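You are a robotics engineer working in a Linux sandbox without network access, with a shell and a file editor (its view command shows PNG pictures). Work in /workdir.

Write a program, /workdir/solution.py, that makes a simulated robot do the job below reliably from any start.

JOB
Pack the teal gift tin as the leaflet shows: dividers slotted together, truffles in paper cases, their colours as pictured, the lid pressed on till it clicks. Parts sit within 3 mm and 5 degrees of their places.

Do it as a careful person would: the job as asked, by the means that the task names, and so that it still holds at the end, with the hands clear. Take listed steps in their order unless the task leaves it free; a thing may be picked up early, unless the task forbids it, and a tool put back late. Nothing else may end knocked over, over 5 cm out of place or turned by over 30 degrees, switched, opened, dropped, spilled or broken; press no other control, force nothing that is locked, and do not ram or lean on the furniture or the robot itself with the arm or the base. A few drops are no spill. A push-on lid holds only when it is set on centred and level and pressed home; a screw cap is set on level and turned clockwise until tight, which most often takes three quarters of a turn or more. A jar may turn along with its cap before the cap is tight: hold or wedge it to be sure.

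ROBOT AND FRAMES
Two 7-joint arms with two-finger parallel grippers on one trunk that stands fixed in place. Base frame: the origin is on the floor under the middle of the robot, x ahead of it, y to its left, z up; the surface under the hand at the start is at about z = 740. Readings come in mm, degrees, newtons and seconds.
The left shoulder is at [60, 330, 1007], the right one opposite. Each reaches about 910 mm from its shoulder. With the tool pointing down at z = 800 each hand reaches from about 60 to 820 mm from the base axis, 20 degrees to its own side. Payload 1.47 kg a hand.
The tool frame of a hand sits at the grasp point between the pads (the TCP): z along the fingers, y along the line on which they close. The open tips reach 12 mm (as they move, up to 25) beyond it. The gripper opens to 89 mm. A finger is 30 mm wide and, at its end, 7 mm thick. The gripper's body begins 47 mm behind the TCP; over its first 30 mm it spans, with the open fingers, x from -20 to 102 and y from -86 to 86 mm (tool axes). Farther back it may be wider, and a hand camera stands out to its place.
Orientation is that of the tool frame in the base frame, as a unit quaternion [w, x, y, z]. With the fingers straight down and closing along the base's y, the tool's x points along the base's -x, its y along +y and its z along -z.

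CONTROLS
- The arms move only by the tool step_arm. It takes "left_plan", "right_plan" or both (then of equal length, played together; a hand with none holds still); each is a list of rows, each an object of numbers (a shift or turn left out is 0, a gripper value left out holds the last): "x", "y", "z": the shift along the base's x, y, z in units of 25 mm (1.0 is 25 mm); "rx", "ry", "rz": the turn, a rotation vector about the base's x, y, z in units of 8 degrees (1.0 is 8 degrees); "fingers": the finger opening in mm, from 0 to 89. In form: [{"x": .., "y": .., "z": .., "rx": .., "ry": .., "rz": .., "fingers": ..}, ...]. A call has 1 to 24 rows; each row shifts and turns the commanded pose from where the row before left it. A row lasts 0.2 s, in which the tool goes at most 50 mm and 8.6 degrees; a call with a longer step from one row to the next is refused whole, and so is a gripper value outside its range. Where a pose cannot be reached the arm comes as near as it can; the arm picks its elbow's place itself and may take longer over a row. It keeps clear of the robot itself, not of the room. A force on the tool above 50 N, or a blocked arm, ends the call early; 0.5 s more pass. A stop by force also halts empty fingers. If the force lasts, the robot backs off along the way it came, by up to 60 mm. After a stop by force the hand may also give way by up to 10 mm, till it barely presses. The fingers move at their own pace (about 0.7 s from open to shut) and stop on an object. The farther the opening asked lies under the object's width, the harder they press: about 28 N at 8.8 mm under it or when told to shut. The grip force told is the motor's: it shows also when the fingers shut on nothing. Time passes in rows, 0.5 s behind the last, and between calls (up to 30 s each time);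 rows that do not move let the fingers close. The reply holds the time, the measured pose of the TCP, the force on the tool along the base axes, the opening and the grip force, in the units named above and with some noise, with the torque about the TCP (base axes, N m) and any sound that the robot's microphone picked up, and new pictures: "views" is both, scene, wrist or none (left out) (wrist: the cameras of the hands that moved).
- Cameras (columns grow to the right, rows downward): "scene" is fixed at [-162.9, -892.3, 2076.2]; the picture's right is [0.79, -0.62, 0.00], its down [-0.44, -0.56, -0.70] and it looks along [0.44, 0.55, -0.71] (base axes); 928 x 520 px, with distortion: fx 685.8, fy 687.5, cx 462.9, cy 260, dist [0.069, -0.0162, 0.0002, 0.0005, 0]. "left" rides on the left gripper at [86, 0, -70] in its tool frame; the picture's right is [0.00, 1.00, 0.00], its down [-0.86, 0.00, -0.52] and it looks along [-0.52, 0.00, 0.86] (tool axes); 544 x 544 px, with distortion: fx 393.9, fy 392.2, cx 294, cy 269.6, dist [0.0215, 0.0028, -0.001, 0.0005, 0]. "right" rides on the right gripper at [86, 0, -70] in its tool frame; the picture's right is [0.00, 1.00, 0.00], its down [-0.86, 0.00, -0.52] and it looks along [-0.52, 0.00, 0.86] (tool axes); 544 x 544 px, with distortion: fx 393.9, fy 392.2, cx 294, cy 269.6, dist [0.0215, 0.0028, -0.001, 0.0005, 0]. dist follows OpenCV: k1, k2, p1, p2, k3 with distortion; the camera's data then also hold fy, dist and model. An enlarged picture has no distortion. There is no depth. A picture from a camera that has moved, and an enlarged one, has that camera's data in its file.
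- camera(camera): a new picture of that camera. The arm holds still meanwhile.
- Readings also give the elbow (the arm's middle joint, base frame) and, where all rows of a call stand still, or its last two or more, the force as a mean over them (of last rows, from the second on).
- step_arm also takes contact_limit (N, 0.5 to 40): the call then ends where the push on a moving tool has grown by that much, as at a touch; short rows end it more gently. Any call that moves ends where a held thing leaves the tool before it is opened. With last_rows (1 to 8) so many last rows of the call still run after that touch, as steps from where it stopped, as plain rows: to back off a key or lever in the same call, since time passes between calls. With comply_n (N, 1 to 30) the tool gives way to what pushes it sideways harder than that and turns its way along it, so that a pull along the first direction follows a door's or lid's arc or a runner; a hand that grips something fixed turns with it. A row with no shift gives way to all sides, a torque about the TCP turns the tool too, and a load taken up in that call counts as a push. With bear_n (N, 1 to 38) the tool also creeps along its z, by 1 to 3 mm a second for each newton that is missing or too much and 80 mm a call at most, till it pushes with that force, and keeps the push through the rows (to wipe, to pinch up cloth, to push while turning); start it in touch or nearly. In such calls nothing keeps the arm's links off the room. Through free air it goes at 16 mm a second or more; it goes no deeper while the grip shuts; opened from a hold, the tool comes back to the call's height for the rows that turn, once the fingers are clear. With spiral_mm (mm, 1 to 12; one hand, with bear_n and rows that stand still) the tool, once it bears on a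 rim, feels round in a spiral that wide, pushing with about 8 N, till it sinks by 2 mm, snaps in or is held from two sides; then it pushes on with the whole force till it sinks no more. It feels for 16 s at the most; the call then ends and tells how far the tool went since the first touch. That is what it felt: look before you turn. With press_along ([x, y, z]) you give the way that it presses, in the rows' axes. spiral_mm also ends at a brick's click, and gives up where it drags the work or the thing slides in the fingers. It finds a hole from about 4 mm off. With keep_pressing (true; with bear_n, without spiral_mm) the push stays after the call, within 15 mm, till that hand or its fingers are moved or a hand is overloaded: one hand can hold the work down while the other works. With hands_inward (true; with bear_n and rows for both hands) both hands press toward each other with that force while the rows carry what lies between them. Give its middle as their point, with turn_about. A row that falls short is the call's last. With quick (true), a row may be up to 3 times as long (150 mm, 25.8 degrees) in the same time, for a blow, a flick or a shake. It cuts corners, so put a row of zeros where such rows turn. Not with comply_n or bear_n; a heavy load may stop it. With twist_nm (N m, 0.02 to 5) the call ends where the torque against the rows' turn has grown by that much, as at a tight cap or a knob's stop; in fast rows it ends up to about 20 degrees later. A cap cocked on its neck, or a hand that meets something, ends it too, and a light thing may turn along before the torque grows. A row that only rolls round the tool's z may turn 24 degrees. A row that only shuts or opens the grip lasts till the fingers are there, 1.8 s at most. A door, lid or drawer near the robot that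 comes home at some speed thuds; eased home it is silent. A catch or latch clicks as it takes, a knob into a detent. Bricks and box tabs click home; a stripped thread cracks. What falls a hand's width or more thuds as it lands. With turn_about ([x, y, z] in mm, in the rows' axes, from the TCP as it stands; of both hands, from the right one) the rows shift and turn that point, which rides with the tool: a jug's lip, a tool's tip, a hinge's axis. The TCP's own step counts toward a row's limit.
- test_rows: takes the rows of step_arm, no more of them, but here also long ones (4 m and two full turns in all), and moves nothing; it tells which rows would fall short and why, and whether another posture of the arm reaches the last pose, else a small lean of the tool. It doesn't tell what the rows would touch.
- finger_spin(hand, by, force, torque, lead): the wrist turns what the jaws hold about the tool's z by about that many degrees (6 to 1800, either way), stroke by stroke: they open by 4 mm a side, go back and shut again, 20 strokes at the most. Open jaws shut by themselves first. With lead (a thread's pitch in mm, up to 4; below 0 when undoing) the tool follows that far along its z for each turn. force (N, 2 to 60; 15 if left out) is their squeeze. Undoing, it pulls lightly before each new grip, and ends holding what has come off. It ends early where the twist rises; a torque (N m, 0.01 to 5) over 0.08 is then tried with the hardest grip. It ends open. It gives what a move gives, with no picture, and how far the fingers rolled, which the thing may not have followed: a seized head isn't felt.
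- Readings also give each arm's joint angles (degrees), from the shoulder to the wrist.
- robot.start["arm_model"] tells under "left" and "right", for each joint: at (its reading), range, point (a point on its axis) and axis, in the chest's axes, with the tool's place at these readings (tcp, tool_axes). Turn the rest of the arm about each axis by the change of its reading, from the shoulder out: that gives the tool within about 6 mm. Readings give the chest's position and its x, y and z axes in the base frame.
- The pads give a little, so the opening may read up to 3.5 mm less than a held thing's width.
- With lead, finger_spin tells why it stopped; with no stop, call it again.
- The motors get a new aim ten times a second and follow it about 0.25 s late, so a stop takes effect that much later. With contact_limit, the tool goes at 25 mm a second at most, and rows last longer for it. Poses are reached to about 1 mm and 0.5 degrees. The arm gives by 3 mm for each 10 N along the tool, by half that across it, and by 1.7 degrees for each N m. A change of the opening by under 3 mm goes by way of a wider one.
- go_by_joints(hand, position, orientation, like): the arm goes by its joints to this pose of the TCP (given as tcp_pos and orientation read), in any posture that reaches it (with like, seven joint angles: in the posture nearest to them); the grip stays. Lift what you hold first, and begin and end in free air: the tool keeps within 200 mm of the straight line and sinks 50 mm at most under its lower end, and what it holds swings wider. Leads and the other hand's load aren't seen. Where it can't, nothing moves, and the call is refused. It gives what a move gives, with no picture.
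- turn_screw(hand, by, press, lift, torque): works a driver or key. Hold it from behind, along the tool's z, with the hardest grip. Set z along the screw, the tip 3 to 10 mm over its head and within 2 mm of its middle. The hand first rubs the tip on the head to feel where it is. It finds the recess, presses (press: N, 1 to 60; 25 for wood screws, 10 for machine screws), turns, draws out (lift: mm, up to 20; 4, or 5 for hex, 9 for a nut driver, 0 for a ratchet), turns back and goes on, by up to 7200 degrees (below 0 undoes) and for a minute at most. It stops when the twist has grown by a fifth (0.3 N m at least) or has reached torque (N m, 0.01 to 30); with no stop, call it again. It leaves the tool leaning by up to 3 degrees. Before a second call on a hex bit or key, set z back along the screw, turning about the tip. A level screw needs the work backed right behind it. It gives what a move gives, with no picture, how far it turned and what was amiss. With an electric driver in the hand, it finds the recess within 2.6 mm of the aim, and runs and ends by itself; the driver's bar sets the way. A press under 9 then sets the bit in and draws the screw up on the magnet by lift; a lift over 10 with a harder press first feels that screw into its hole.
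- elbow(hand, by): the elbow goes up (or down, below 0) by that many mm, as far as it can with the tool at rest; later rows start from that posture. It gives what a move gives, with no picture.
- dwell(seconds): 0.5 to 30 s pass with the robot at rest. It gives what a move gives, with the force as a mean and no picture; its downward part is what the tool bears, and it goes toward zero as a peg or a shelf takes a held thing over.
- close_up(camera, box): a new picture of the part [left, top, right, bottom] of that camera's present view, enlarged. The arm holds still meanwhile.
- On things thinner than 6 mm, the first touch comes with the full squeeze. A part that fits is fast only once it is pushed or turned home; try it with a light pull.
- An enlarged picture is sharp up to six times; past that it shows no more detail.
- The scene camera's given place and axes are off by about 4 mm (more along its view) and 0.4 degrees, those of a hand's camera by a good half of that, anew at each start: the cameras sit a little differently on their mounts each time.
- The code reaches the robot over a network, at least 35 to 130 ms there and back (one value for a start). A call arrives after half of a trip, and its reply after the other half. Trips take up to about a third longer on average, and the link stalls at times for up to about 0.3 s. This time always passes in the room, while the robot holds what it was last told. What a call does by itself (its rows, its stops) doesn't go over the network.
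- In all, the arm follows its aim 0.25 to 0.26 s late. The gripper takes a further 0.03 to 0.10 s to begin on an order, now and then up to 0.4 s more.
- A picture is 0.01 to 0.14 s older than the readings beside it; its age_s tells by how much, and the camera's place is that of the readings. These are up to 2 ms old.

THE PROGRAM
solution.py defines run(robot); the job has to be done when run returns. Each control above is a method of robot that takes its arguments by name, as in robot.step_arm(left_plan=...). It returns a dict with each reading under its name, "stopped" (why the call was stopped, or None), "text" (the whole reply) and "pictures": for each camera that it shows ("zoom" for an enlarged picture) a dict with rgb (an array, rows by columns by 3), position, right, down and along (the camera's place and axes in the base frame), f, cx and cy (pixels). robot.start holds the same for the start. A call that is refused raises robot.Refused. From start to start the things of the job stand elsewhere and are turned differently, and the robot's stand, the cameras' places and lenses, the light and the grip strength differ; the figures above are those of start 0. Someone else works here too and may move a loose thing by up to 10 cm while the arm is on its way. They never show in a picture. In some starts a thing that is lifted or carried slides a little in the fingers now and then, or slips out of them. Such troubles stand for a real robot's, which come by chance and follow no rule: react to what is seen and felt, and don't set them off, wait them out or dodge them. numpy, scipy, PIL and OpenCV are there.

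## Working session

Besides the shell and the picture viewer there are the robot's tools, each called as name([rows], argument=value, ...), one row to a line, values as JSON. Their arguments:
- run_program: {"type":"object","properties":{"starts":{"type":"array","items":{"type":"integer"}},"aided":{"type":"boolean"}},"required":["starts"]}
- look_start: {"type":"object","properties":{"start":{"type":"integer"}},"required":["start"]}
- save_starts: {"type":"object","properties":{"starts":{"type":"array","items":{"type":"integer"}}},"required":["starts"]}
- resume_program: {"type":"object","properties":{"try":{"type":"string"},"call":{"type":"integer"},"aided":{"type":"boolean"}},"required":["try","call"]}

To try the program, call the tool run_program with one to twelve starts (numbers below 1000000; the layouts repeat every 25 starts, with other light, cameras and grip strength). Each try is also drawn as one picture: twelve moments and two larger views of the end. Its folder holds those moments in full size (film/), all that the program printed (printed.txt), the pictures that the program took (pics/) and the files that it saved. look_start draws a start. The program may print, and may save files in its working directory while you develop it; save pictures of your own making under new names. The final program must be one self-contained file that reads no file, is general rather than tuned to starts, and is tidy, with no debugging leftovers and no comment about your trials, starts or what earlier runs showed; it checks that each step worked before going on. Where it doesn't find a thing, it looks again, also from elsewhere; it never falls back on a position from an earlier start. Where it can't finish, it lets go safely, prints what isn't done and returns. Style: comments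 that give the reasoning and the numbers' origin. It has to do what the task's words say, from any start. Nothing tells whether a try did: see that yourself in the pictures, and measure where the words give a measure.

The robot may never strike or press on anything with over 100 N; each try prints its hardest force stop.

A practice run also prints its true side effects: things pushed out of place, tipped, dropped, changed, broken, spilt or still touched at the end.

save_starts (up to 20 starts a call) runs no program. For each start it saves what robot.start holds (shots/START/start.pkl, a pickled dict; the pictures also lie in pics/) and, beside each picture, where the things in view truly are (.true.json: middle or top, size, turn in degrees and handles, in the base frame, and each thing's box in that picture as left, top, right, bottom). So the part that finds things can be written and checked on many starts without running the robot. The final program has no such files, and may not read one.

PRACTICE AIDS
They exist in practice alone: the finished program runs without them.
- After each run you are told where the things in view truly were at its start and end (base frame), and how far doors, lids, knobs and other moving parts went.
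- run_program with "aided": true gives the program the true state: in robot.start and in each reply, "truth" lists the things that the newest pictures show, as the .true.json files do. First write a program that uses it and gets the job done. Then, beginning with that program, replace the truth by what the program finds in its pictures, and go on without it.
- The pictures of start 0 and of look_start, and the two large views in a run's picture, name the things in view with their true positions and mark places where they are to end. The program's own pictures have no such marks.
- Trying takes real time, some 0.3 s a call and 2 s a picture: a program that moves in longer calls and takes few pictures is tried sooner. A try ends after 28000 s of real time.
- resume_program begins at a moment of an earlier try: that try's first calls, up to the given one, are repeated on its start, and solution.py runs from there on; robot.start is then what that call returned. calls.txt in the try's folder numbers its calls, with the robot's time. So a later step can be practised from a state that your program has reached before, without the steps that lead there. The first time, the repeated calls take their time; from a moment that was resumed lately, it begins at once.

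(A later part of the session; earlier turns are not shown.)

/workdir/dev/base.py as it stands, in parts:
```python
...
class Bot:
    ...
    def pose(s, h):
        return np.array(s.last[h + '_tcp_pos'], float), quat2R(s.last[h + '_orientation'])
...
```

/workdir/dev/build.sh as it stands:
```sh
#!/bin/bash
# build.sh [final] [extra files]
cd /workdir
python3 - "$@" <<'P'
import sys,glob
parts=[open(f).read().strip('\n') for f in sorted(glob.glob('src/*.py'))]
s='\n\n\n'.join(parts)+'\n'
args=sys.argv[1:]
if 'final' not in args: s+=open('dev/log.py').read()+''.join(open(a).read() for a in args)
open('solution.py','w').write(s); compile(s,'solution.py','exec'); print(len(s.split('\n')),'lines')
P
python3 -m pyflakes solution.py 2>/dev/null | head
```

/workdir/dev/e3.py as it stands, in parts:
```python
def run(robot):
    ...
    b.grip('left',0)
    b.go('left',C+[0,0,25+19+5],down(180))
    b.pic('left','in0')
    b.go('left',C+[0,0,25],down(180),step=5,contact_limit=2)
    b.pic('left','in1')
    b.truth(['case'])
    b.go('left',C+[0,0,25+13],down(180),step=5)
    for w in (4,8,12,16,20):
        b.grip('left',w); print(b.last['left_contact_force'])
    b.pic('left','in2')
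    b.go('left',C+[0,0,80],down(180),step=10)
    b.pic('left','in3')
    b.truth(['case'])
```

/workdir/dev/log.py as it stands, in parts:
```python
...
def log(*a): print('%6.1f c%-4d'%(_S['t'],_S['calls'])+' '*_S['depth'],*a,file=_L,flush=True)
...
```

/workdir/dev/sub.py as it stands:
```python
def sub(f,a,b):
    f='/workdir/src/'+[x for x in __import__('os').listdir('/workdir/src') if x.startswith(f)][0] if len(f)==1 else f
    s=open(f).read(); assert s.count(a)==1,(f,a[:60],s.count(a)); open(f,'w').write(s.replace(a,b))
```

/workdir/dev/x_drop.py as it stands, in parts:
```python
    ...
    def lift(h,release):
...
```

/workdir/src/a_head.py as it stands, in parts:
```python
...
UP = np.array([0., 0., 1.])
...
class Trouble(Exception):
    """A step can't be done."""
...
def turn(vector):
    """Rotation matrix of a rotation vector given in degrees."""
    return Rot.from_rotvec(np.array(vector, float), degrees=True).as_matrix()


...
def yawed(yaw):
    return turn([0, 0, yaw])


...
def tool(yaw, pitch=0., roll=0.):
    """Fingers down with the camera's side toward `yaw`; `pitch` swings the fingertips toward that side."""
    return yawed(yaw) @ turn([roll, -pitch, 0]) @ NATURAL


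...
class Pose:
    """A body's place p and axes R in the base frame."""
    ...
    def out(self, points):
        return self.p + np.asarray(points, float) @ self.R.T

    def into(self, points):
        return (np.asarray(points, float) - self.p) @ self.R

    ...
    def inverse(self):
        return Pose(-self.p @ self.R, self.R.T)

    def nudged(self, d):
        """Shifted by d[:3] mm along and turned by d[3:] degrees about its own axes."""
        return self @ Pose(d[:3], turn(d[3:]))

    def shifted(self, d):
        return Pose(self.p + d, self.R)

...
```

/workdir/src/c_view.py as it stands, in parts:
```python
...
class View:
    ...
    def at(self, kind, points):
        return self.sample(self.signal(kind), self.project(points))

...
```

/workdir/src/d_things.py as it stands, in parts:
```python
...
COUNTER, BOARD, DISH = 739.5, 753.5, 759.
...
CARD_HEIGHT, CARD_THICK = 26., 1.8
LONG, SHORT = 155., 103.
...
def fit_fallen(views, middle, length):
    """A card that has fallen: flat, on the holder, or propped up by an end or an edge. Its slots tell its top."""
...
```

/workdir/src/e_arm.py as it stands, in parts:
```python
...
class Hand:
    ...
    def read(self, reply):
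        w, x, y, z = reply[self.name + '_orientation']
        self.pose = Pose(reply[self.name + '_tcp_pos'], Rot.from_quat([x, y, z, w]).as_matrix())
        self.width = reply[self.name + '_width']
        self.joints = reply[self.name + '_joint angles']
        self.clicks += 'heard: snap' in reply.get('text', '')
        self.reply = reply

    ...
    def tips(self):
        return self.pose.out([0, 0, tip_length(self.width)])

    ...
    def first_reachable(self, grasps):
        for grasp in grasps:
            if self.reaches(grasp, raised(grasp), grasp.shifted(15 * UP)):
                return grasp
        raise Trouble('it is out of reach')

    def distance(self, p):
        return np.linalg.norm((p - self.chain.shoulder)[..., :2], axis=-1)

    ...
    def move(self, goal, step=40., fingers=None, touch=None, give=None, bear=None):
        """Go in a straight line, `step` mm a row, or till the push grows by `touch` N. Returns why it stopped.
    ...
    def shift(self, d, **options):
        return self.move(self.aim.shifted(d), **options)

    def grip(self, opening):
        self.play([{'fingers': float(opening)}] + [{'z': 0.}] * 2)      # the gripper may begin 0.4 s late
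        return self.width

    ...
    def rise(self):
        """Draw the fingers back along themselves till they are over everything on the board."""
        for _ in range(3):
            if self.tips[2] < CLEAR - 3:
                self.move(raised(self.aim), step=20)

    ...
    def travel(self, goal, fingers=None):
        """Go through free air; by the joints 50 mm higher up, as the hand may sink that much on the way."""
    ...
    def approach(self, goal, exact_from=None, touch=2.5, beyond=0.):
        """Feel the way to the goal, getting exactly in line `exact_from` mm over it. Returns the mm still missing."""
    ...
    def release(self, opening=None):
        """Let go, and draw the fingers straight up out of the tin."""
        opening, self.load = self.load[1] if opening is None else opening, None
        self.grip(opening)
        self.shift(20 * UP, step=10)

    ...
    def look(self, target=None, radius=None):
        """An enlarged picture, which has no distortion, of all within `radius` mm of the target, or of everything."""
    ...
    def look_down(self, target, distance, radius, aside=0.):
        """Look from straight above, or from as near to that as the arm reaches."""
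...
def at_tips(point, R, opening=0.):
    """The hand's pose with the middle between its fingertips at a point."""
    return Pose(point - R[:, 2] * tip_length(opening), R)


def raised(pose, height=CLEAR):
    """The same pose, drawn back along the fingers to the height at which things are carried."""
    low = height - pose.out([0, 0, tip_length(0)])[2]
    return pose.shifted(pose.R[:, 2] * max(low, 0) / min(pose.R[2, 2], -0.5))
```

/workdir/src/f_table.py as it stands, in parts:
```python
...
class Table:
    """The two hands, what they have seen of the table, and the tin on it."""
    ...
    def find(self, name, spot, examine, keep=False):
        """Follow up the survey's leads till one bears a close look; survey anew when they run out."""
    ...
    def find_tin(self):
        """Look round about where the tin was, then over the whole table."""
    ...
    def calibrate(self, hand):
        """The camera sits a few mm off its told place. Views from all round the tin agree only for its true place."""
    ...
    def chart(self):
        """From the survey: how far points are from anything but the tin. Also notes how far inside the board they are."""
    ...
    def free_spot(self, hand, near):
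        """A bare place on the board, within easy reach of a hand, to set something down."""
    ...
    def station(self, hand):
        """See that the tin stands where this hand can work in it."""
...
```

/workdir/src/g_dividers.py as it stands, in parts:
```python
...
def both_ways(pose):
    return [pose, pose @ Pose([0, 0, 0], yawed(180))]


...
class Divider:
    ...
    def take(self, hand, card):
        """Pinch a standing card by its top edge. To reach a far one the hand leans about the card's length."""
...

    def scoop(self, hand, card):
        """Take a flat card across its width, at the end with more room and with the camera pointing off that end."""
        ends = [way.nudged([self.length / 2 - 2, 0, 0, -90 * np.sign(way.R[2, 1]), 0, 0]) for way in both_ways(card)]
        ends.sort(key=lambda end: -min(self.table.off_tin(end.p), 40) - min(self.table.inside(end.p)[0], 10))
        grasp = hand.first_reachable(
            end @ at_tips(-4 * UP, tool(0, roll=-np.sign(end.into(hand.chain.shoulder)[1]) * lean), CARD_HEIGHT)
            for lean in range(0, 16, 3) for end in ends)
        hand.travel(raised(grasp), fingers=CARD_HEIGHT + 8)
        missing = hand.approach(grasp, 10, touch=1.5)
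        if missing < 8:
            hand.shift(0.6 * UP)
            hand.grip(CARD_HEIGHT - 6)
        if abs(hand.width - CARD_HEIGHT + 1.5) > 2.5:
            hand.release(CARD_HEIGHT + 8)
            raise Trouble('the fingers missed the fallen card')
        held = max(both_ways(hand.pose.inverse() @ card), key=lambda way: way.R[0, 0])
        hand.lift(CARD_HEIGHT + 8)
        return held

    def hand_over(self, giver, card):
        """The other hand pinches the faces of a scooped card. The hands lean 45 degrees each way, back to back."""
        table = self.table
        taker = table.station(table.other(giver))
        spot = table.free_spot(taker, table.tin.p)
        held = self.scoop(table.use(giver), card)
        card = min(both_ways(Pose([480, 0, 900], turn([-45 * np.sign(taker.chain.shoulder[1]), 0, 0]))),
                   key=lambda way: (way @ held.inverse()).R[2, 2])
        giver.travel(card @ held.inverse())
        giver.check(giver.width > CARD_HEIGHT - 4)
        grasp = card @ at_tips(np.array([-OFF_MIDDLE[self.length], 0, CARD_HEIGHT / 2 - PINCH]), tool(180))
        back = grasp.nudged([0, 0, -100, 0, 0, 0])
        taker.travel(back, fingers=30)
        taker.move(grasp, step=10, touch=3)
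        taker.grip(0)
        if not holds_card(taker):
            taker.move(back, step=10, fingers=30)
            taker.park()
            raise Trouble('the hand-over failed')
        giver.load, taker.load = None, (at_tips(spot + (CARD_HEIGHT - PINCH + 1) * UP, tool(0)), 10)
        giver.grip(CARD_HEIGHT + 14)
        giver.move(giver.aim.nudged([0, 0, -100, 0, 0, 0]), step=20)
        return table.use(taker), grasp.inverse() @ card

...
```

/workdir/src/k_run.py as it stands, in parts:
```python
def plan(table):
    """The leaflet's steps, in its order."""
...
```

```bash
cd /workdir; for s in 4 8; do echo == $s; grep -n -A400 DROP runs/031_start$s/log.txt | grep -E 'DROP|fit_fallen|scoop|hand_over|approach|grip|\* |spot_held' | cut -d- -f2- | cut -c1-170 | awk '/hand_over/{n++} n<5' | grep -v "inspect" | head -60; done; echo == 9; grep -A14 DROP runs/031_start9/log.txt | cut -c1-200
```

```text
== 4
16: 133.5 c74    DROP aside
 134.9 c75    = grip left 0 -> 0.20 19.9N
 161.0 c90    = approach left <731.4,225.2,799.3 y-89.9 t0.0> 13.00 -> 0.14 err [0.2 1. ]
 162.4 c91    = grip left 0 -> 1.70 24.0N
 172.8 c98     = spot_held v026 (<503.1,9.2,848.5 y-65.2 t0.4> 0.68) TRUE long divider [503.0, 10.0, 849.0] y-65.0 t1
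 192.0 c109   = approach left <502.6,9.1,834.8 y-65.0 t0.1> 0.00 -> 0.65 err [-0.3 -0.6]
 196.8 c111   = grip left 10 -> 10.00 0.1N
 244.6 c138   = approach left <708.9,248.9,799.3 y-89.9 t0.0> 13.00 -> -0.36 err [0.3 0.3]
 246.0 c139   = grip left 0 -> 1.40 24.1N
 251.4 c143   = grip left 7 -> 5.80 0.0N
48: 251.4 c143   DROP aside
 252.8 c144   = grip left 0 -> 0.00 21.6N
 278.4 c158   = approach left <692.7,248.4,799.3 y-90.0 t0.0> 13.00 -> 2.14 err [ 0.4 -0.1]
 280.1 c159   = grip left 0 -> 1.60 24.2N
 290.9 c166    = spot_held v034 (<512.0,-17.4,847.9 y25.0 t0.4> 0.82) TRUE short divider [512.0, -17.0, 849.0] y25.0 t0
 308.1 c177   = approach left <491.8,-25.3,836.8 y25.1 t0.4> 0.00 -> -0.12 err [-0.3  1. ]
 312.8 c179   = grip left 10 -> 10.00 0.0N
 362.2 c207   = approach left <672.7,200.4,799.3 y90.1 t0.0> 13.00 -> 0.14 err [-1.1 -0.1]
 363.6 c208   = grip left 0 -> 1.50 23.7N
 369.3 c212   = grip left 7 -> 7.50 0.0N
80: 369.3 c212   DROP travel 1
 370.7 c213   = grip left 0 -> 0.00 23.1N
 385.4 c222  = fit_fallen (v040 v041) (<644.4,213.2,753.6 y91.3 t88.5> 0.89) TRUE short divider [645.0, 214.0, 755.0] y-89.0 t90
 385.4 c222  > hand_over the second short divider left <644.4,213.2,753.6 y91.3 t88.5>
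 390.4 c224   > scoop the second short divider left <644.4,213.2,753.6 y91.3 t88.5>
 407.8 c227    = approach left <642.7,262.8,774.2 y91.3 t1.5> 10 -> 23.91 err [-0.6 -0.5]
 409.0 c228    = grip left 34.00 -> 34.10 0.0N
 410.4 c229   ! scoop Trouble('the fingers missed the fallen card')
 410.4 c229  ! hand_over Trouble('the fingers missed the fallen card')
 425.4 c237  = fit_fallen (v043 v044) (<644.4,213.3,753.2 y91.3 t88.5> 0.91) TRUE short divider [645.0, 214.0, 755.0] y-89.0 t90
 425.4 c237  > hand_over the second short divider left <644.4,213.3,753.2 y91.3 t88.5>
 430.7 c239   > scoop the second short divider left <644.4,213.3,753.2 y91.3 t88.5>
 446.9 c242    = approach left <642.7,262.8,773.9 y91.3 t1.5> 10 -> 23.64 err [-1.8 -0.2]
 448.1 c243    = grip left 34.00 -> 34.10 0.0N
 449.5 c244   ! scoop Trouble('the fingers missed the fallen card')
 449.5 c244  ! hand_over Trouble('the fingers missed the fallen card')
 464.3 c252  = fit_fallen (v046 v047) (<644.4,213.4,753.1 y91.3 t89.2> 0.90) TRUE short divider [645.0, 214.0, 755.0] y-89.0 t90
== 8
16: 121.0 c65    DROP travel 1
 122.4 c66    = grip left 0 -> 0.00 22.7N
 132.1 c72   = fit_fallen (v022 v023) (<776.5,225.5,766.3 y89.6 t89.9> 0.96) TRUE long divider [776.0, 225.0, 767.0] y-90.0 t90
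 132.1 c72   > hand_over the long divider left <776.5,225.5,766.3 y89.6 t89.9>
 137.3 c74    > scoop the long divider left <776.5,225.5,766.3 y89.6 t89.9>
 156.0 c78     = approach left <775.7,301.0,787.2 y89.6 t2.9> 10 -> 0.16 err [0.2 0. ]
 158.5 c80     = grip left 20.00 -> 26.10 21.8N
 161.7 c82    = scoop -> <-75.2,0.2,22.6 y-0.1 t86.8> 
 178.9 c89    = grip right 0 -> 1.50 23.4N
 180.3 c90    = grip left 40.00 -> 39.70 0.0N
 188.1 c93   = hand_over -> (right <0.0,0.0,28.3 y180.0 t0.0>) 
 197.3 c99     = spot_held v025 (<589.4,13.3,844.6 y-90.3 t0.4> 0.69) TRUE long divider [589.0, 12.0, 845.0] y90.0 t0
 215.6 c109   = approach right <589.2,8.7,841.3 y89.6 t0.3> 0.00 -> -0.68 err [-0.1  0. ]
 220.2 c111   = grip right 10 -> 9.90 0.1N
 269.0 c140   = approach left <760.6,249.4,799.3 y-90.3 t0.0> 13.00 -> 0.04 err [0.1 0.2]
 270.4 c141   = grip left 0 -> 1.70 24.2N
 275.7 c145   = grip left 7 -> 7.00 0.0N
54: 275.7 c145   DROP aside
 277.1 c146   = grip left 0 -> 0.20 22.2N
 295.4 c155   = approach left <747.2,250.6,799.3 y-90.2 t0.0> 13.00 -> 0.04 err [0.8 0.3]
 296.7 c156   = grip left 0 -> 1.70 24.4N
 307.2 c163    = spot_held v033 (<589.5,-15.9,852.2 y-0.3 t0.6> 0.86) TRUE short divider [589.0, -16.0, 853.0] y0.0 t0
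 318.4 c169   = approach left <564.5,-15.9,834.9 y-0.4 t0.6> 0.00 -> 0.50 err [0.1 0. ]
 323.0 c171   = grip left 10 -> 9.90 0.0N
 369.7 c197   = approach left <724.2,250.3,799.3 y-90.1 t0.0> 13.00 -> -0.16 err [-0.2  0.5]
 371.1 c198   = grip left 0 -> 1.80 23.9N
 376.4 c202   = grip left 7 -> 7.80 0.0N
86: 376.4 c202   DROP aside
 377.8 c203   = grip left 0 -> 0.20 22.6N
 388.1 c209  = fit_fallen (v039 v040) (<692.5,227.3,754.3 y88.8 t88.9> 0.98) TRUE short divider [692.0, 227.0, 755.0] y-91.0 t90
 388.1 c209  > hand_over the second short divider left <692.5,227.3,754.3 y88.8 t88.9>
 393.1 c211   > scoop the second short divider left <692.5,227.3,754.3 y88.8 t88.9>
 418.4 c221    = approach left <693.1,276.8,775.2 y88.8 t1.1> 10 -> 3.92 err [ 0.5 -0.5]
 421.0 c223    = grip left 20.00 -> 19.70 0.1N
 422.4 c224    = grip left 34.00 -> 33.60 0.1N
 423.7 c225   ! scoop Trouble('the fingers missed the fallen card')
 423.7 c225  ! hand_over Trouble('the fingers missed the fallen card')
 437.2 c232  = fit_fallen (v042 v043) (<689.4,227.6,755.1 y88.8 t88.7> 0.81) TRUE short divider [689.0, 227.0, 755.0] y-91.0 t90
 444.0 c236  = fit_fallen (v044 v045) (<706.8,-11.7,768.0 y90.6 t33.6> 0.54) TRUE short divider [588.0, -17.0, 773.0] y0.0 t2
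 446.7 c238  = fit_fallen (v044 v046) (<799.6,35.7,754.8 y-90.1 t2.9> 0.55) TRUE gift tin [589.0, 9.0, 776.0] y-90.0 t0
 454.2 c243  = fit_fallen (v047 v048) (<705.8,-12.5,761.9 y90.2 t28.1> 0.61) TRUE short divider [588.0, -17.0, 773.0] y0.0 t2
 458.4 c246  = fit_fallen (v047 v049) (<736.5,-23.0,798.7 y91.5 t88.3> 0.29) TRUE dark truffle [714.0, -167.0, 774.0] y-90.0 t0
 461.2 c248  = fit_fallen (v047 v050) (<706.8,33.6,770.0 y89.7 t31.4> 0.61) TRUE gift tin [589.0, 9.0, 776.0] y-90.0 t0
 474.1 c255  = fit_fallen (v051 v052) (<705.8,-13.5,756.1 y90.2 t30.4> 0.67) TRUE short divider [588.0, -17.0, 773.0] y0.0 t2
 478.2 c258  = fit_fallen (v051 v053) (<741.6,-16.7,734.4 y-88.9 t78.4> 0.36) TRUE dark truffle [714.0, -167.0, 774.0] y-90.0 t0
 491.3 c265  = fit_fallen (v054 v055) (<713.1,34.2,767.3 y-90.0 t88.8> 0.57) TRUE gift tin [589.0, 9.0, 776.0] y-90.0 t0
 495.1 c268  = fit_fallen (v054 v056) (<795.0,35.0,755.7 y-89.8 t17.0> 0.52) TRUE gift tin [589.0, 9.0, 776.0] y-90.0 t0
 508.3 c275  = fit_fallen (v057 v058) (<700.9,-13.6,754.9 y89.7 t6.5> 0.57) TRUE short divider [588.0, -17.0, 773.0] y0.0 t2
 512.4 c278  = fit_fallen (v057 v059) (<796.3,32.6,767.2 y-89.7 t14.3> 0.67) TRUE gift tin [589.0, 9.0, 776.0] y-90.0 t0
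 541.4 c297  = fit_fallen (v065 v066) (<689.2,227.3,754.0 y88.8 t89.2> 0.98) TRUE short divider [689.0, 227.0, 755.0] y-91.0 t90
== 9
 127.2 c69    DROP travel 3
 128.6 c70    = grip left 0 -> 0.10 21.8N
 128.6 c70   ! take Slip('it slipped out of the fingers')
 131.8 c72   = inspect  -> v023 TRUE tin [539.0, 10.0, 776.0] y-90.0 (est-true [0.4 0.6]);
 131.8 c72   = done the long divider v023 False None
 135.2 c74   = spot_standing v024 (<707.6,186.6,771.0 y-89.1 t0.0> 0.92) TRUE long divider [709.0, 179.0, 777.0] y-89.0 t10
 135.2 c74   > take the long divider left <707.6,186.6,771.0 y-89.1 t0.0>
 144.8 c77    = approach left <707.6,186.6,799.3 y-89.1 t0.0> 13.00 -> -0.16 err [ 0.1 -0.6]
 146.2 c78    = grip left 0 -> 3.70 28.3N
 147.6 c79    = grip left 14.00 -> 13.60 0.0N
 149.0 c80   ! take Trouble('the fingers missed the card')
 153.7 c83   = inspect  -> v025 TRUE tin [539.0, 10.0, 776.0] y-90.0 (est-true [0.1 0.8]);
 153.7 c83   = done the long divider v025 False None
 157.1 c86   = spot_standing v026 (<707.2,194.6,771.0 y-88.4 t0.0> 0.91) TRUE long divider [708.0, 179.0, 777.0] y-89.0 t8
 157.1 c86   > take the long divider left <707.2,194.6,771.0 y-88.4 t0.0>
```

```bash
cd /workdir; grep -E 'approach|grip left 20' runs/031_start8/log.txt | tail -14 | cut -c1-140; cat > dev/x_scoop.py <<'E'

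def _run(robot):
    table=Table(robot); steps=plan(table)
    table.find_tin(); table.chart(); table.station(table.left); table.calibrate(table.left)
    d=steps[1]; h,held=d.take(*table.find('divider',cards,d.examine,keep=True))
    spot=table.free_spot(h,np.array([600,150,BOARD])); log('spot',spot)
    g=Pose(spot+16*UP,tool(90)@turn([25,0,0]))@held.inverse() if 0 else Pose(spot+15*UP,yawed(90)@turn([30,0,0]))@held.inverse()
    h.travel(raised(g)); h.approach(g); h.release(30); h.rise(); p=spot
    for mode in (('up',0.),('up',-0.6),('bear',2),('bear',5),('up',0.3),('bear',2),('up',-1.2),('bear',8),('up',0),('bear',3)):
        v=h.look_down(p,250,120); t=min([t for t in _S['truth'] if 'divider' in t['name']],key=lambda t:np.linalg.norm(np.array(t['centre'])-p)); p=np.array(t['centre'])
        card,sh=fit_fallen([v,h.look_down(p,250,120,aside=60)],p,SHORT)
        way=both_ways(card)[int(mode[1]*10)%2]
        end=Pose(way.out([SHORT/2-2,0,0]),yawed(way.yaw)); end.p[2]=BOARD+.9
        grasp=end@at_tips(-4*UP,tool(0),CARD_HEIGHT)
        h.travel(raised(grasp),fingers=34); m=h.approach(grasp,10,touch=1.5); z0=h.tips[2]; f0=h.reply['left_contact_force'][2]
        if mode[0]=='up':
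            if mode[1]: h.shift(mode[1]*UP)
            h.grip(20)
        else:
            h.move(h.aim,bear=mode[1]); h.move(h.aim,bear=mode[1],fingers=20); h.grip(20)
        z1=h.tips[2]; f1=h.reply['left_contact_force']; w=h.width; at=h.aim
        h.shift(10*UP,step=5); h.shift(30*UP); h.look(); t=min([t for t in _S['truth'] if 'divider' in t['name']],key=lambda t:np.linalg.norm(np.array(t['centre'])-p))
        log('RESULT',mode,'touch z %.1f f %.1f; after %.1f %s w %.1f lifted w %.1f'%(z0,f0,z1,f1,w,h.width),t['centre'],t['tilt'])
        h.approach(at.shifted(1.5*UP)); h.release(34); h.rise()
E
dev/build.sh dev/x_scoop.py
```

```text
 418.4 c221    = approach left <693.1,276.8,775.2 y88.8 t1.1> 10 -> 3.92 err [ 0.5 -0.5]
 421.0 c223    = grip left 20.00 -> 19.70 0.1N
 571.9 c309    = approach left <690.5,276.8,774.9 y88.8 t0.8> 10 -> 4.00 err [0.3 0.7]
 574.5 c311    = grip left 20.00 -> 19.90 0.2N
 616.9 c329    = approach left <693.5,276.8,774.5 y88.6 t0.4> 10 -> 4.51 err [0.5 0.1]
 619.5 c331    = grip left 20.00 -> 19.50 0.0N
 660.5 c347    = approach left <692.0,276.9,774.6 y88.4 t0.4> 10 -> 4.32 err [0.4 0. ]
 663.3 c349    = grip left 20.00 -> 19.50 0.1N
 710.4 c370    = approach left <691.7,276.7,774.6 y88.0 t0.2> 10 -> 4.21 err [-0.2  0. ]
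 713.1 c372    = grip left 20.00 -> 19.80 0.0N
 754.2 c388    = approach left <688.3,276.2,775.4 y87.9 t0.8> 10 -> 3.79 err [ 0.5 -0.1]
 756.7 c390    = grip left 20.00 -> 19.60 0.0N
 800.4 c408    = approach left <647.0,360.9,773.2 y87.7 t1.0> 10 -> 6.12 err [-0.3 -0.3]
 803.0 c410    = grip left 20.00 -> 20.40 0.2N
1935 lines
```

run_program(starts=[4], aided=true)

```text
start 4: the program ran to its end; ended at 409 s after 226 calls; force stops 0; side effects: none; picture: runs/032_start4/film.png
truly, at the start (base frame, mm): gift tin middle [503.0, 9.0, 776.0], turned -65.0 degrees; long divider middle [745.0, 225.0, 771.0], turned -90.0 degrees; short divider middle [673.0, 225.0, 771.0], turned -90.0 degrees; short divider middle [709.0, 225.0, 771.0], turned -90.0 degrees; paper case middle [568.0, 152.0, 763.0], turned 164.0 degrees; dark truffle middle [664.0, -167.0, 774.0], turned -90.0 degrees; paper case middle [601.0, 254.0, 763.0], turned -159.0 degrees; coconut truffle middle [604.0, -167.0, 774.0], turned -40.0 degrees; paper case middle [529.0, 326.0, 763.0], turned -27.0 degrees; pistachio truffle middle [664.0, -283.0, 774.0], turned 10.0 degrees; paper case middle [684.0, 358.0, 763.0], turned 89.0 degrees; pistachio truffle middle [604.0, -225.0, 774.0], turned 60.0 degrees; paper case middle [616.0, 387.0, 763.0], turned 125.0 degrees; coconut truffle middle [604.0, -283.0, 774.0], turned 110.0 degrees; paper case middle [455.0, 239.0, 763.0], turned -39.0 degrees; dark truffle middle [664.0, -225.0, 774.0], turned 160.0 degrees
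truly, at the end (base frame, mm): gift tin middle [503.0, 9.0, 776.0], turned -65.0 degrees; long divider middle [745.0, 225.0, 771.0], turned -90.0 degrees; short divider middle [673.0, 225.0, 771.0], turned -90.0 degrees; short divider middle [493.0, 160.0, 755.0], turned 87.0 degrees; paper case middle [568.0, 152.0, 763.0], turned 164.0 degrees; dark truffle middle [664.0, -167.0, 774.0], turned -90.0 degrees; paper case middle [601.0, 254.0, 763.0], turned -159.0 degrees; coconut truffle middle [604.0, -167.0, 774.0], turned -40.0 degrees; paper case middle [529.0, 326.0, 763.0], turned -27.0 degrees; pistachio truffle middle [664.0, -283.0, 774.0], turned 10.0 degrees; paper case middle [684.0, 358.0, 763.0], turned 89.0 degrees; pistachio truffle middle [604.0, -225.0, 774.0], turned 60.0 degrees; paper case middle [616.0, 387.0, 763.0], turned 125.0 degrees; coconut truffle middle [604.0, -283.0, 774.0], turned 110.0 degrees; paper case middle [455.0, 239.0, 763.0], turned -39.0 degrees; dark truffle middle [664.0, -225.0, 774.0], turned 160.0 degrees
t=409 calls=226 pics=44
```

```bash
cd /workdir; grep -E 'RESULT|spot ' runs/032_start4/log.txt | cut -c1-170
```

```text
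  95.1 c49   = free_spot  left [600.  150.  753.5] -> [488.  160.  753.5] 
  95.1 c49   spot [488.  160.  753.5]
 139.6 c65   RESULT ('up', 0.0) touch z 799.3 f 1.3; after 799.2 [0.5, 0.2, 1.9] w 19.5 lifted w 19.5 [493.0, 160.0, 755.0] 90
 166.6 c81   RESULT ('up', -0.6) touch z 799.3 f 1.0; after 799.2 [0.3, -0.3, 1.6] w 20.3 lifted w 20.1 [493.0, 160.0, 755.0] 90
 195.0 c98   RESULT ('bear', 2) touch z 799.1 f 0.1; after 799.1 [1.1, 1.4, 2.3] w 20.1 lifted w 20.1 [493.0, 160.0, 755.0] 90
 224.5 c116  RESULT ('bear', 5) touch z 799.2 f 1.2; after 798.8 [2.3, 1.3, 4.8] w 20.2 lifted w 19.7 [493.0, 160.0, 755.0] 90
 260.8 c139  RESULT ('up', 0.3) touch z 754.1 f -0.5; after 755.8 [-1.1, -0.2, 2.6] w 20.4 lifted w 20.4 [493.0, 160.0, 755.0] 90
 291.2 c156  RESULT ('bear', 2) touch z 799.3 f 0.8; after 799.2 [1.2, 0.9, 2.0] w 20.3 lifted w 19.7 [493.0, 160.0, 755.0] 90
 319.9 c173  RESULT ('up', -1.2) touch z 799.0 f 0.4; after 799.0 [2.7, 1.0, 2.8] w 20.5 lifted w 20.5 [493.0, 160.0, 755.0] 90
 348.7 c190  RESULT ('bear', 8) touch z 799.0 f 1.4; after 798.8 [2.4, 0.1, 7.8] w 21.0 lifted w 19.9 [493.0, 160.0, 755.0] 90
 374.4 c205  RESULT ('up', 0) touch z 799.1 f 0.9; after 799.1 [1.1, 0.2, 1.1] w 20.2 lifted w 20.1 [493.0, 160.0, 755.0] 90
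 402.5 c222  RESULT ('bear', 3) touch z 799.2 f 1.0; after 799.1 [1.3, 0.9, 3.5] w 20.4 lifted w 19.9 [493.0, 160.0, 755.0] 90
```

```bash
cd /workdir; sed -i 's/way=both_ways(card)\[int(mode\[1\]\*10)%2\]/way=max(both_ways(card),key=lambda w:w.R[1,0])/' dev/x_scoop.py; dev/build.sh dev/x_scoop.py
```

```text
1935 lines
```

run_program(starts=[4], aided=true)

```text
start 4: the program ran to its end; ended at 487 s after 278 calls; force stops 0; side effects: none; picture: runs/033_start4/film.png
truly, at the start (base frame, mm): gift tin middle [503.0, 9.0, 776.0], turned -65.0 degrees; long divider middle [745.0, 225.0, 771.0], turned -90.0 degrees; short divider middle [673.0, 225.0, 771.0], turned -90.0 degrees; short divider middle [709.0, 225.0, 771.0], turned -90.0 degrees; paper case middle [568.0, 152.0, 763.0], turned 164.0 degrees; dark truffle middle [664.0, -167.0, 774.0], turned -90.0 degrees; paper case middle [601.0, 254.0, 763.0], turned -159.0 degrees; coconut truffle middle [604.0, -167.0, 774.0], turned -40.0 degrees; paper case middle [529.0, 326.0, 763.0], turned -27.0 degrees; pistachio truffle middle [664.0, -283.0, 774.0], turned 10.0 degrees; paper case middle [684.0, 358.0, 763.0], turned 89.0 degrees; pistachio truffle middle [604.0, -225.0, 774.0], turned 60.0 degrees; paper case middle [616.0, 387.0, 763.0], turned 125.0 degrees; coconut truffle middle [604.0, -283.0, 774.0], turned 110.0 degrees; paper case middle [455.0, 239.0, 763.0], turned -39.0 degrees; dark truffle middle [664.0, -225.0, 774.0], turned 160.0 degrees
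truly, at the end (base frame, mm): gift tin middle [503.0, 9.0, 776.0], turned -65.0 degrees; long divider middle [745.0, 225.0, 771.0], turned -90.0 degrees; short divider middle [673.0, 225.0, 771.0], turned -90.0 degrees; short divider middle [504.0, 160.0, 755.0], turned 102.0 degrees; paper case middle [568.0, 152.0, 763.0], turned 164.0 degrees; dark truffle middle [664.0, -167.0, 774.0], turned -90.0 degrees; paper case middle [601.0, 254.0, 763.0], turned -159.0 degrees; coconut truffle middle [604.0, -167.0, 774.0], turned -40.0 degrees; paper case middle [529.0, 326.0, 763.0], turned -27.0 degrees; pistachio truffle middle [664.0, -283.0, 774.0], turned 10.0 degrees; paper case middle [684.0, 358.0, 763.0], turned 89.0 degrees; pistachio truffle middle [604.0, -225.0, 774.0], turned 60.0 degrees; paper case middle [616.0, 387.0, 763.0], turned 125.0 degrees; coconut truffle middle [604.0, -283.0, 774.0], turned 110.0 degrees; paper case middle [455.0, 240.0, 763.0], turned -37.0 degrees; dark truffle middle [664.0, -225.0, 774.0], turned 160.0 degrees
t=487 calls=278 pics=44
```

```bash
cd /workdir; grep -E 'RESULT|spot ' runs/033_start4/log.txt | cut -c1-170
```

```text
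 102.6 c51   = free_spot  left [600.  150.  753.5] -> [488.  160.  753.5] 
 102.6 c51   spot [488.  160.  753.5]
 149.3 c69   RESULT ('up', 0.0) touch z 754.4 f 0.8; after 755.8 [-1.1, -0.3, 3.9] w 19.8 lifted w 19.8 [493.0, 160.0, 755.0] 90
 186.6 c92   RESULT ('up', -0.6) touch z 754.3 f -0.2; after 754.4 [-2.1, 0.7, 5.9] w 25.7 lifted w 25.7 [504.0, 161.0, 793.0] 91
 220.7 c113  RESULT ('bear', 2) touch z 754.3 f 1.3; after 754.3 [-0.8, -0.2, 0.5] w 26.0 lifted w 26.0 [502.0, 158.0, 795.0] 90
 259.4 c137  RESULT ('bear', 5) touch z 754.4 f 0.4; after 754.2 [0.6, -0.1, 4.1] w 25.9 lifted w 25.9 [499.0, 159.0, 793.0] 90
 291.1 c156  RESULT ('up', 0.3) touch z 754.3 f 0.0; after 754.2 [-0.4, -0.1, 0.3] w 25.8 lifted w 25.8 [502.0, 161.0, 795.0] 90
 329.9 c180  RESULT ('bear', 2) touch z 754.3 f 1.2; after 754.3 [-0.9, 0.9, 0.6] w 26.0 lifted w 26.0 [503.0, 163.0, 795.0] 90
 365.4 c202  RESULT ('up', -1.2) touch z 754.4 f 0.4; after 754.1 [-0.4, -0.2, 4.6] w 26.1 lifted w 26.1 [505.0, 162.0, 793.0] 90
 400.7 c223  RESULT ('bear', 8) touch z 754.2 f 0.8; after 754.2 [-2.5, -0.1, 8.8] w 26.0 lifted w 26.0 [503.0, 161.0, 791.0] 90
 438.9 c247  RESULT ('up', 0) touch z 754.4 f 0.1; after 754.3 [-0.2, -0.2, 0.5] w 26.0 lifted w 26.0 [505.0, 159.0, 795.0] 90
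 478.9 c273  RESULT ('bear', 3) touch z 754.3 f 0.6; after 754.1 [1.0, -0.9, 3.5] w 26.1 lifted w 26.1 [503.0, 158.0, 794.0] 90
```

```bash
cd /workdir; cat > /tmp/e.py <<'E'
exec(open('dev/sub.py').read())
s=open('src/g_dividers.py').read()
a=s[s.index('    def scoop('):s.index('    def hand_over(')]
sub('g',a,'''    def scoop(self, hand, card):
        """Take a flat card across its width, at an end, with the camera pointing off that end."""
        for way in sorted(both_ways(card), key=lambda way: hand.distance(way.out([self.length / 2, 0, 0]))):
            end = way.nudged([self.length / 2 - 2, 0, 0, -90 * np.sign(way.R[2, 1]), 0, 0])
            side = np.sign(end.into(hand.chain.shoulder)[1])
            grasp = hand.first_reachable(end @ at_tips(-4 * UP, tool(0, roll=-side * lean), CARD_HEIGHT) for lean in range(0, 16, 2))
            hand.travel(raised(grasp), fingers=CARD_HEIGHT + 8)
            missing = hand.approach(grasp, 10, touch=1.5)
            if 1.5 < missing < 8:           # the fingers ride up on so thin a thing unless they bear on the ground
                hand.move(hand.aim, bear=2)
                hand.move(hand.aim, bear=2, fingers=CARD_HEIGHT - 6)
            if missing < 8 and abs(hand.grip(CARD_HEIGHT - 6) - CARD_HEIGHT) < 2.5:
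                held = hand.pose.inverse() @ way
                hand.lift(CARD_HEIGHT + 8)
                return held
            hand.release(CARD_HEIGHT + 8)
        raise Trouble('the fingers missed the fallen card')

''')
E
python3 /tmp/e.py; dev/build.sh dev/x_drop.py
```

```text
1936 lines
```

run_program(starts=[4,8,1,2,18,20], aided=true)

```text
start 4: the program ran to its end; ended at 484 s after 269 calls; force stops 0; side effects: none; picture: runs/034_start4/film.png
truly, at the start (base frame, mm): gift tin middle [503.0, 9.0, 776.0], turned -65.0 degrees; long divider middle [745.0, 225.0, 771.0], turned -90.0 degrees; short divider middle [673.0, 225.0, 771.0], turned -90.0 degrees; short divider middle [709.0, 225.0, 771.0], turned -90.0 degrees; paper case middle [568.0, 152.0, 763.0], turned 164.0 degrees; dark truffle middle [664.0, -167.0, 774.0], turned -90.0 degrees; paper case middle [601.0, 254.0, 763.0], turned -159.0 degrees; coconut truffle middle [604.0, -167.0, 774.0], turned -40.0 degrees; paper case middle [529.0, 326.0, 763.0], turned -27.0 degrees; pistachio truffle middle [664.0, -283.0, 774.0], turned 10.0 degrees; paper case middle [684.0, 358.0, 763.0], turned 89.0 degrees; pistachio truffle middle [604.0, -225.0, 774.0], turned 60.0 degrees; paper case middle [616.0, 387.0, 763.0], turned 125.0 degrees; coconut truffle middle [604.0, -283.0, 774.0], turned 110.0 degrees; paper case middle [455.0, 239.0, 763.0], turned -39.0 degrees; dark truffle middle [664.0, -225.0, 774.0], turned 160.0 degrees
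truly, at the end (base frame, mm): gift tin middle [503.0, 9.0, 776.0], turned -65.0 degrees; long divider middle [503.0, 8.0, 773.0], turned -65.0 degrees; short divider middle [492.0, 32.0, 773.0], turned 25.0 degrees; short divider middle [515.0, -15.0, 773.0], turned 26.0 degrees; paper case middle [568.0, 152.0, 763.0], turned 164.0 degrees; dark truffle middle [664.0, -167.0, 774.0], turned -90.0 degrees; paper case middle [601.0, 254.0, 763.0], turned -159.0 degrees; coconut truffle middle [604.0, -167.0, 774.0], turned -40.0 degrees; paper case middle [529.0, 326.0, 763.0], turned -27.0 degrees; pistachio truffle middle [664.0, -283.0, 774.0], turned 10.0 degrees; paper case middle [684.0, 358.0, 763.0], turned 89.0 degrees; pistachio truffle middle [604.0, -225.0, 774.0], turned 60.0 degrees; paper case middle [616.0, 387.0, 763.0], turned 125.0 degrees; coconut truffle middle [604.0, -283.0, 774.0], turned 110.0 degrees; paper case middle [455.0, 239.0, 763.0], turned -39.0 degrees; dark truffle middle [664.0, -225.0, 774.0], turned 160.0 degrees
the long divider: it slipped out of the fingers; trying again
the long divider: it slipped out of the fingers; trying again
the first short divider: it slipped out of the fingers; trying again
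the first short divider: the fingers missed the card; trying again
the second short divider: it slipped out of the fingers; trying again
ok
t=484 calls=269 pics=49

start 8: the program ran to its end; ended at 1156 s after 700 calls; force stops 0; side effects: none; picture: runs/034_start8/film.png
truly, at the start (base frame, mm): gift tin middle [589.0, 10.0, 776.0], turned -90.0 degrees; long divider middle [795.0, 225.0, 771.0], turned -90.0 degrees; short divider middle [723.0, 225.0, 771.0], turned -90.0 degrees; short divider middle [759.0, 225.0, 771.0], turned -90.0 degrees; paper case middle [527.0, 261.0, 763.0], turned -64.0 degrees; dark truffle middle [714.0, -167.0, 774.0], turned -90.0 degrees; paper case middle [862.0, 308.0, 756.0], turned 42.0 degrees; coconut truffle middle [654.0, -167.0, 774.0], turned -40.0 degrees; paper case middle [493.0, 136.0, 763.0], turned 92.0 degrees; pistachio truffle middle [714.0, -283.0, 774.0], turned 10.0 degrees; paper case middle [602.0, 376.0, 763.0], turned 77.0 degrees; pistachio truffle middle [654.0, -225.0, 774.0], turned 60.0 degrees; paper case middle [606.0, 241.0, 763.0], turned 103.0 degrees; coconut truffle middle [654.0, -283.0, 774.0], turned 110.0 degrees; paper case middle [497.0, 342.0, 763.0], turned -84.0 degrees; dark truffle middle [714.0, -225.0, 774.0], turned 160.0 degrees
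truly, at the end (base frame, mm): gift tin middle [589.0, 9.0, 776.0], turned -91.0 degrees; long divider middle [589.0, 8.0, 773.0], turned 89.0 degrees; short divider middle [709.0, 225.0, 767.0], turned -90.0 degrees; short divider middle [588.0, -17.0, 773.0], turned 0.0 degrees; paper case middle [527.0, 261.0, 763.0], turned -64.0 degrees; dark truffle middle [714.0, -167.0, 774.0], turned -90.0 degrees; paper case middle [862.0, 308.0, 756.0], turned 42.0 degrees; coconut truffle middle [654.0, -167.0, 774.0], turned -40.0 degrees; paper case middle [493.0, 136.0, 763.0], turned 92.0 degrees; pistachio truffle middle [714.0, -283.0, 774.0], turned 10.0 degrees; paper case middle [602.0, 376.0, 763.0], turned 77.0 degrees; pistachio truffle middle [654.0, -225.0, 774.0], turned 60.0 degrees; paper case middle [606.0, 241.0, 763.0], turned 103.0 degrees; coconut truffle middle [654.0, -283.0, 774.0], turned 110.0 degrees; paper case middle [497.0, 342.0, 763.0], turned -84.0 degrees; dark truffle middle [714.0, -225.0, 774.0], turned 160.0 degrees
the long divider: it slipped out of the fingers; trying again
the first short divider: it slipped out of the fingers; trying again
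the second short divider: the left hand cannot get a view of [791. -67. 762.]; trying again
the second short divider: no divider is to be seen; trying again
the second short divider: no divider is to be seen; trying again
stopped the second short divider did not work out
t=1156 calls=699 pics=211

start 1: the program ran to its end; ended at 782 s after 486 calls; force stops 0; side effects: none; picture: runs/034_start1/film.png
truly, at the start (base frame, mm): gift tin middle [590.0, -65.0, 776.0], turned 20.0 degrees; long divider middle [836.0, 161.0, 771.0], turned -89.0 degrees; short divider middle [764.0, 160.0, 771.0], turned -89.0 degrees; short divider middle [800.0, 160.0, 771.0], turned -89.0 degrees; paper case middle [613.0, 236.0, 763.0], turned -110.0 degrees; dark truffle middle [761.0, -233.0, 774.0], turned -89.0 degrees; paper case middle [629.0, 78.0, 763.0], turned 4.0 degrees; coconut truffle middle [701.0, -233.0, 774.0], turned -39.0 degrees; paper case middle [727.0, 306.0, 763.0], turned 166.0 degrees; pistachio truffle middle [762.0, -349.0, 774.0], turned 11.0 degrees; paper case middle [612.0, 314.0, 763.0], turned 62.0 degrees; pistachio truffle middle [702.0, -291.0, 774.0], turned 61.0 degrees; paper case middle [546.0, 157.0, 763.0], turned 139.0 degrees; coconut truffle middle [702.0, -349.0, 774.0], turned 111.0 degrees; paper case middle [534.0, 68.0, 763.0], turned -43.0 degrees; dark truffle middle [762.0, -291.0, 774.0], turned 161.0 degrees
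truly, at the end (base frame, mm): gift tin middle [612.0, -49.0, 776.0], turned 60.0 degrees; long divider middle [775.0, 111.0, 775.0], turned -90.0 degrees; short divider middle [766.0, 167.0, 771.0], turned -89.0 degrees; short divider middle [803.0, 159.0, 771.0], turned -89.0 degrees; paper case middle [613.0, 236.0, 763.0], turned -110.0 degrees; dark truffle middle [761.0, -233.0, 774.0], turned -89.0 degrees; paper case middle [629.0, 78.0, 763.0], turned 4.0 degrees; coconut truffle middle [701.0, -233.0, 774.0], turned -39.0 degrees; paper case middle [727.0, 306.0, 763.0], turned 166.0 degrees; pistachio truffle middle [762.0, -349.0, 774.0], turned 11.0 degrees; paper case middle [612.0, 314.0, 763.0], turned 62.0 degrees; pistachio truffle middle [702.0, -291.0, 774.0], turned 61.0 degrees; paper case middle [546.0, 157.0, 763.0], turned 139.0 degrees; coconut truffle middle [702.0, -349.0, 774.0], turned 111.0 degrees; paper case middle [534.0, 68.0, 763.0], turned -43.0 degrees; dark truffle middle [762.0, -291.0, 774.0], turned 161.0 degrees
the long divider: it slipped out of the fingers; trying again
the long divider: the right hand cannot get a view of [835. -31. 762.]; trying again
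the long divider: the right hand cannot get a view of [830. -26. 762.]; trying again
the long divider: the right hand cannot get a view of [832. -26. 762.]; trying again
the long divider: the right hand cannot get a view of [834. -25. 762.]; trying again
the long divider: the right hand cannot get a view of [829. -24. 762.]; trying again
the long divider: the right hand cannot get a view of [832. -21. 762.]; trying again
the long divider: the right hand cannot get a view of [835. -31. 762.]; trying again
stopped the long divider did not work out
t=782 calls=486 pics=150

start 2: the program ran to its end; ended at 880 s after 430 calls; force stops 0; side effects: none; picture: runs/034_start2/film.png
truly, at the start (base frame, mm): gift tin middle [503.0, 33.0, 775.0], turned 89.0 degrees; long divider middle [795.0, 325.0, 771.0], turned -90.0 degrees; short divider middle [723.0, 325.0, 771.0], turned -90.0 degrees; short divider middle [759.0, 325.0, 771.0], turned -90.0 degrees; paper case middle [630.0, 459.0, 763.0], turned 75.0 degrees; dark truffle middle [714.0, -67.0, 774.0], turned -90.0 degrees; paper case middle [542.0, 286.0, 763.0], turned 56.0 degrees; coconut truffle middle [654.0, -67.0, 774.0], turned -40.0 degrees; paper case middle [565.0, 185.0, 763.0], turned -84.0 degrees; pistachio truffle middle [714.0, -183.0, 774.0], turned 10.0 degrees; paper case middle [681.0, 236.0, 763.0], turned 81.0 degrees; pistachio truffle middle [654.0, -125.0, 774.0], turned 60.0 degrees; paper case middle [701.0, 431.0, 763.0], turned -46.0 degrees; coconut truffle middle [654.0, -183.0, 774.0], turned 110.0 degrees; paper case middle [501.0, 185.0, 763.0], turned 42.0 degrees; dark truffle middle [714.0, -125.0, 774.0], turned 160.0 degrees
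truly, at the end (base frame, mm): gift tin middle [535.0, 34.0, 776.0], turned 89.0 degrees; long divider middle [535.0, 34.0, 773.0], turned -91.0 degrees; short divider middle [535.0, 8.0, 773.0], turned -1.0 degrees; short divider middle [706.0, 266.0, 755.0], turned -69.0 degrees; paper case middle [630.0, 459.0, 763.0], turned 75.0 degrees; dark truffle middle [714.0, -67.0, 774.0], turned -90.0 degrees; paper case middle [542.0, 286.0, 763.0], turned 56.0 degrees; coconut truffle middle [654.0, -67.0, 774.0], turned -40.0 degrees; paper case middle [565.0, 185.0, 763.0], turned -84.0 degrees; pistachio truffle middle [714.0, -183.0, 774.0], turned 10.0 degrees; paper case middle [678.0, 237.0, 763.0], turned 82.0 degrees; pistachio truffle middle [654.0, -125.0, 774.0], turned 60.0 degrees; paper case middle [701.0, 431.0, 763.0], turned -46.0 degrees; coconut truffle middle [654.0, -183.0, 774.0], turned 110.0 degrees; paper case middle [501.0, 185.0, 763.0], turned 42.0 degrees; dark truffle middle [714.0, -125.0, 774.0], turned 160.0 degrees
the long divider: it slipped out of the fingers; trying again
the long divider: the fingers missed the card; trying again
the first short divider: it slipped out of the fingers; trying again
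the second short divider: the fingers missed the fallen card; trying again
the second short divider: the fingers missed the fallen card; trying again
the second short divider: the fingers missed the fallen card; trying again
the second short divider: the fingers missed the fallen card; trying again
the second short divider: the fingers missed the fallen card; trying again
the second short divider: the fingers missed the fallen card; trying again
the second short divider: the fingers missed the fallen card; trying again
the second short divider: the fingers missed the fallen card; trying again
stopped the second short divider did not work out
t=880 calls=430 pics=69

start 18: the program ran to its end; ended at 994 s after 499 calls; force stops 0; side effects: none; picture: runs/034_start18/film.png
truly, at the start (base frame, mm): gift tin middle [528.0, 141.0, 776.0], turned -101.0 degrees; long divider middle [741.0, 383.0, 771.0], turned -90.0 degrees; short divider middle [669.0, 382.0, 771.0], turned -90.0 degrees; short divider middle [705.0, 383.0, 771.0], turned -90.0 degrees; paper case middle [599.0, 426.0, 763.0], turned 17.0 degrees; dark truffle middle [661.0, -10.0, 774.0], turned -90.0 degrees; paper case middle [447.0, 494.0, 763.0], turned 47.0 degrees; coconut truffle middle [601.0, -10.0, 774.0], turned -40.0 degrees; paper case middle [512.0, 493.0, 763.0], turned 3.0 degrees; pistachio truffle middle [662.0, -126.0, 774.0], turned 10.0 degrees; paper case middle [655.0, 499.0, 763.0], turned 97.0 degrees; pistachio truffle middle [602.0, -68.0, 774.0], turned 60.0 degrees; paper case middle [613.0, 307.0, 763.0], turned -48.0 degrees; coconut truffle middle [602.0, -126.0, 774.0], turned 110.0 degrees; paper case middle [446.0, 382.0, 763.0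], turned 137.0 degrees; dark truffle middle [662.0, -68.0, 774.0], turned 160.0 degrees
truly, at the end (base frame, mm): gift tin middle [513.0, 124.0, 776.0], turned -101.0 degrees; long divider middle [513.0, 124.0, 773.0], turned -101.0 degrees; short divider middle [636.0, 330.0, 755.0], turned -78.0 degrees; short divider middle [688.0, 384.0, 767.0], turned -90.0 degrees; paper case middle [599.0, 426.0, 763.0], turned 17.0 degrees; dark truffle middle [661.0, -10.0, 774.0], turned -90.0 degrees; paper case middle [447.0, 494.0, 763.0], turned 47.0 degrees; coconut truffle middle [601.0, -10.0, 774.0], turned -40.0 degrees; paper case middle [512.0, 493.0, 763.0], turned 3.0 degrees; pistachio truffle middle [662.0, -126.0, 774.0], turned 10.0 degrees; paper case middle [655.0, 499.0, 763.0], turned 97.0 degrees; pistachio truffle middle [602.0, -68.0, 774.0], turned 60.0 degrees; paper case middle [609.0, 309.0, 763.0], turned -50.0 degrees; coconut truffle middle [602.0, -126.0, 774.0], turned 110.0 degrees; paper case middle [446.0, 382.0, 763.0], turned 137.0 degrees; dark truffle middle [662.0, -68.0, 774.0], turned 160.0 degrees
the long divider: it slipped out of the fingers; trying again
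the long divider: the fingers missed the card; trying again
the long divider: the card will not go in; trying again
the first short divider: the fingers missed the fallen card; trying again
the first short divider: it slipped out of the fingers; trying again
the first short divider: the fingers missed the fallen card; trying again
the first short divider: the fingers missed the fallen card; trying again
the first short divider: the fingers missed the fallen card; trying again
the first short divider: the fingers missed the fallen card; trying again
the first short divider: the fingers missed the fallen card; trying again
the first short divider: the fingers missed the fallen card; trying again
stopped the first short divider did not work out
t=994 calls=499 pics=78

start 20: the program ran to its end; ended at 455 s after 234 calls; force stops 0; side effects: none; picture: runs/034_start20/film.png
truly, at the start (base frame, mm): gift tin middle [513.0, 74.0, 776.0], turned 113.0 degrees; long divider middle [745.0, 275.0, 771.0], turned -90.0 degrees; short divider middle [673.0, 275.0, 771.0], turned -90.0 degrees; short divider middle [709.0, 275.0, 771.0], turned -90.0 degrees; paper case middle [613.0, 290.0, 763.0], turned -147.0 degrees; dark truffle middle [664.0, -117.0, 774.0], turned -90.0 degrees; paper case middle [495.0, 278.0, 763.0], turned 11.0 degrees; coconut truffle middle [604.0, -117.0, 774.0], turned -40.0 degrees; paper case middle [449.0, 359.0, 763.0], turned -18.0 degrees; pistachio truffle middle [664.0, -233.0, 774.0], turned 10.0 degrees; paper case middle [603.0, 218.0, 763.0], turned 76.0 degrees; pistachio truffle middle [604.0, -175.0, 774.0], turned 60.0 degrees; paper case middle [697.0, 363.0, 763.0], turned -91.0 degrees;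 coconut truffle middle [604.0, -233.0, 774.0], turned 110.0 degrees; paper case middle [627.0, 372.0, 763.0], turned 162.0 degrees; dark truffle middle [664.0, -175.0, 774.0], turned 160.0 degrees
truly, at the end (base frame, mm): gift tin middle [513.0, 75.0, 776.0], turned 113.0 degrees; long divider middle [514.0, 75.0, 773.0], turned 113.0 degrees; short divider middle [524.0, 51.0, 773.0], turned 23.0 degrees; short divider middle [503.0, 99.0, 773.0], turned 23.0 degrees; paper case middle [613.0, 290.0, 763.0], turned -147.0 degrees; dark truffle middle [664.0, -117.0, 774.0], turned -90.0 degrees; paper case middle [495.0, 278.0, 763.0], turned 11.0 degrees; coconut truffle middle [604.0, -117.0, 774.0], turned -40.0 degrees; paper case middle [449.0, 359.0, 763.0], turned -18.0 degrees; pistachio truffle middle [664.0, -233.0, 774.0], turned 10.0 degrees; paper case middle [603.0, 218.0, 763.0], turned 76.0 degrees; pistachio truffle middle [604.0, -175.0, 774.0], turned 60.0 degrees; paper case middle [697.0, 363.0, 763.0], turned -91.0 degrees; coconut truffle middle [604.0, -233.0, 774.0], turned 110.0 degrees; paper case middle [627.0, 372.0, 763.0], turned 162.0 degrees; dark truffle middle [664.0, -175.0, 774.0], turned 160.0 degrees
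the long divider: it slipped out of the fingers; trying again
the first short divider: it slipped out of the fingers; trying again
ok
t=455 calls=234 pics=44
```

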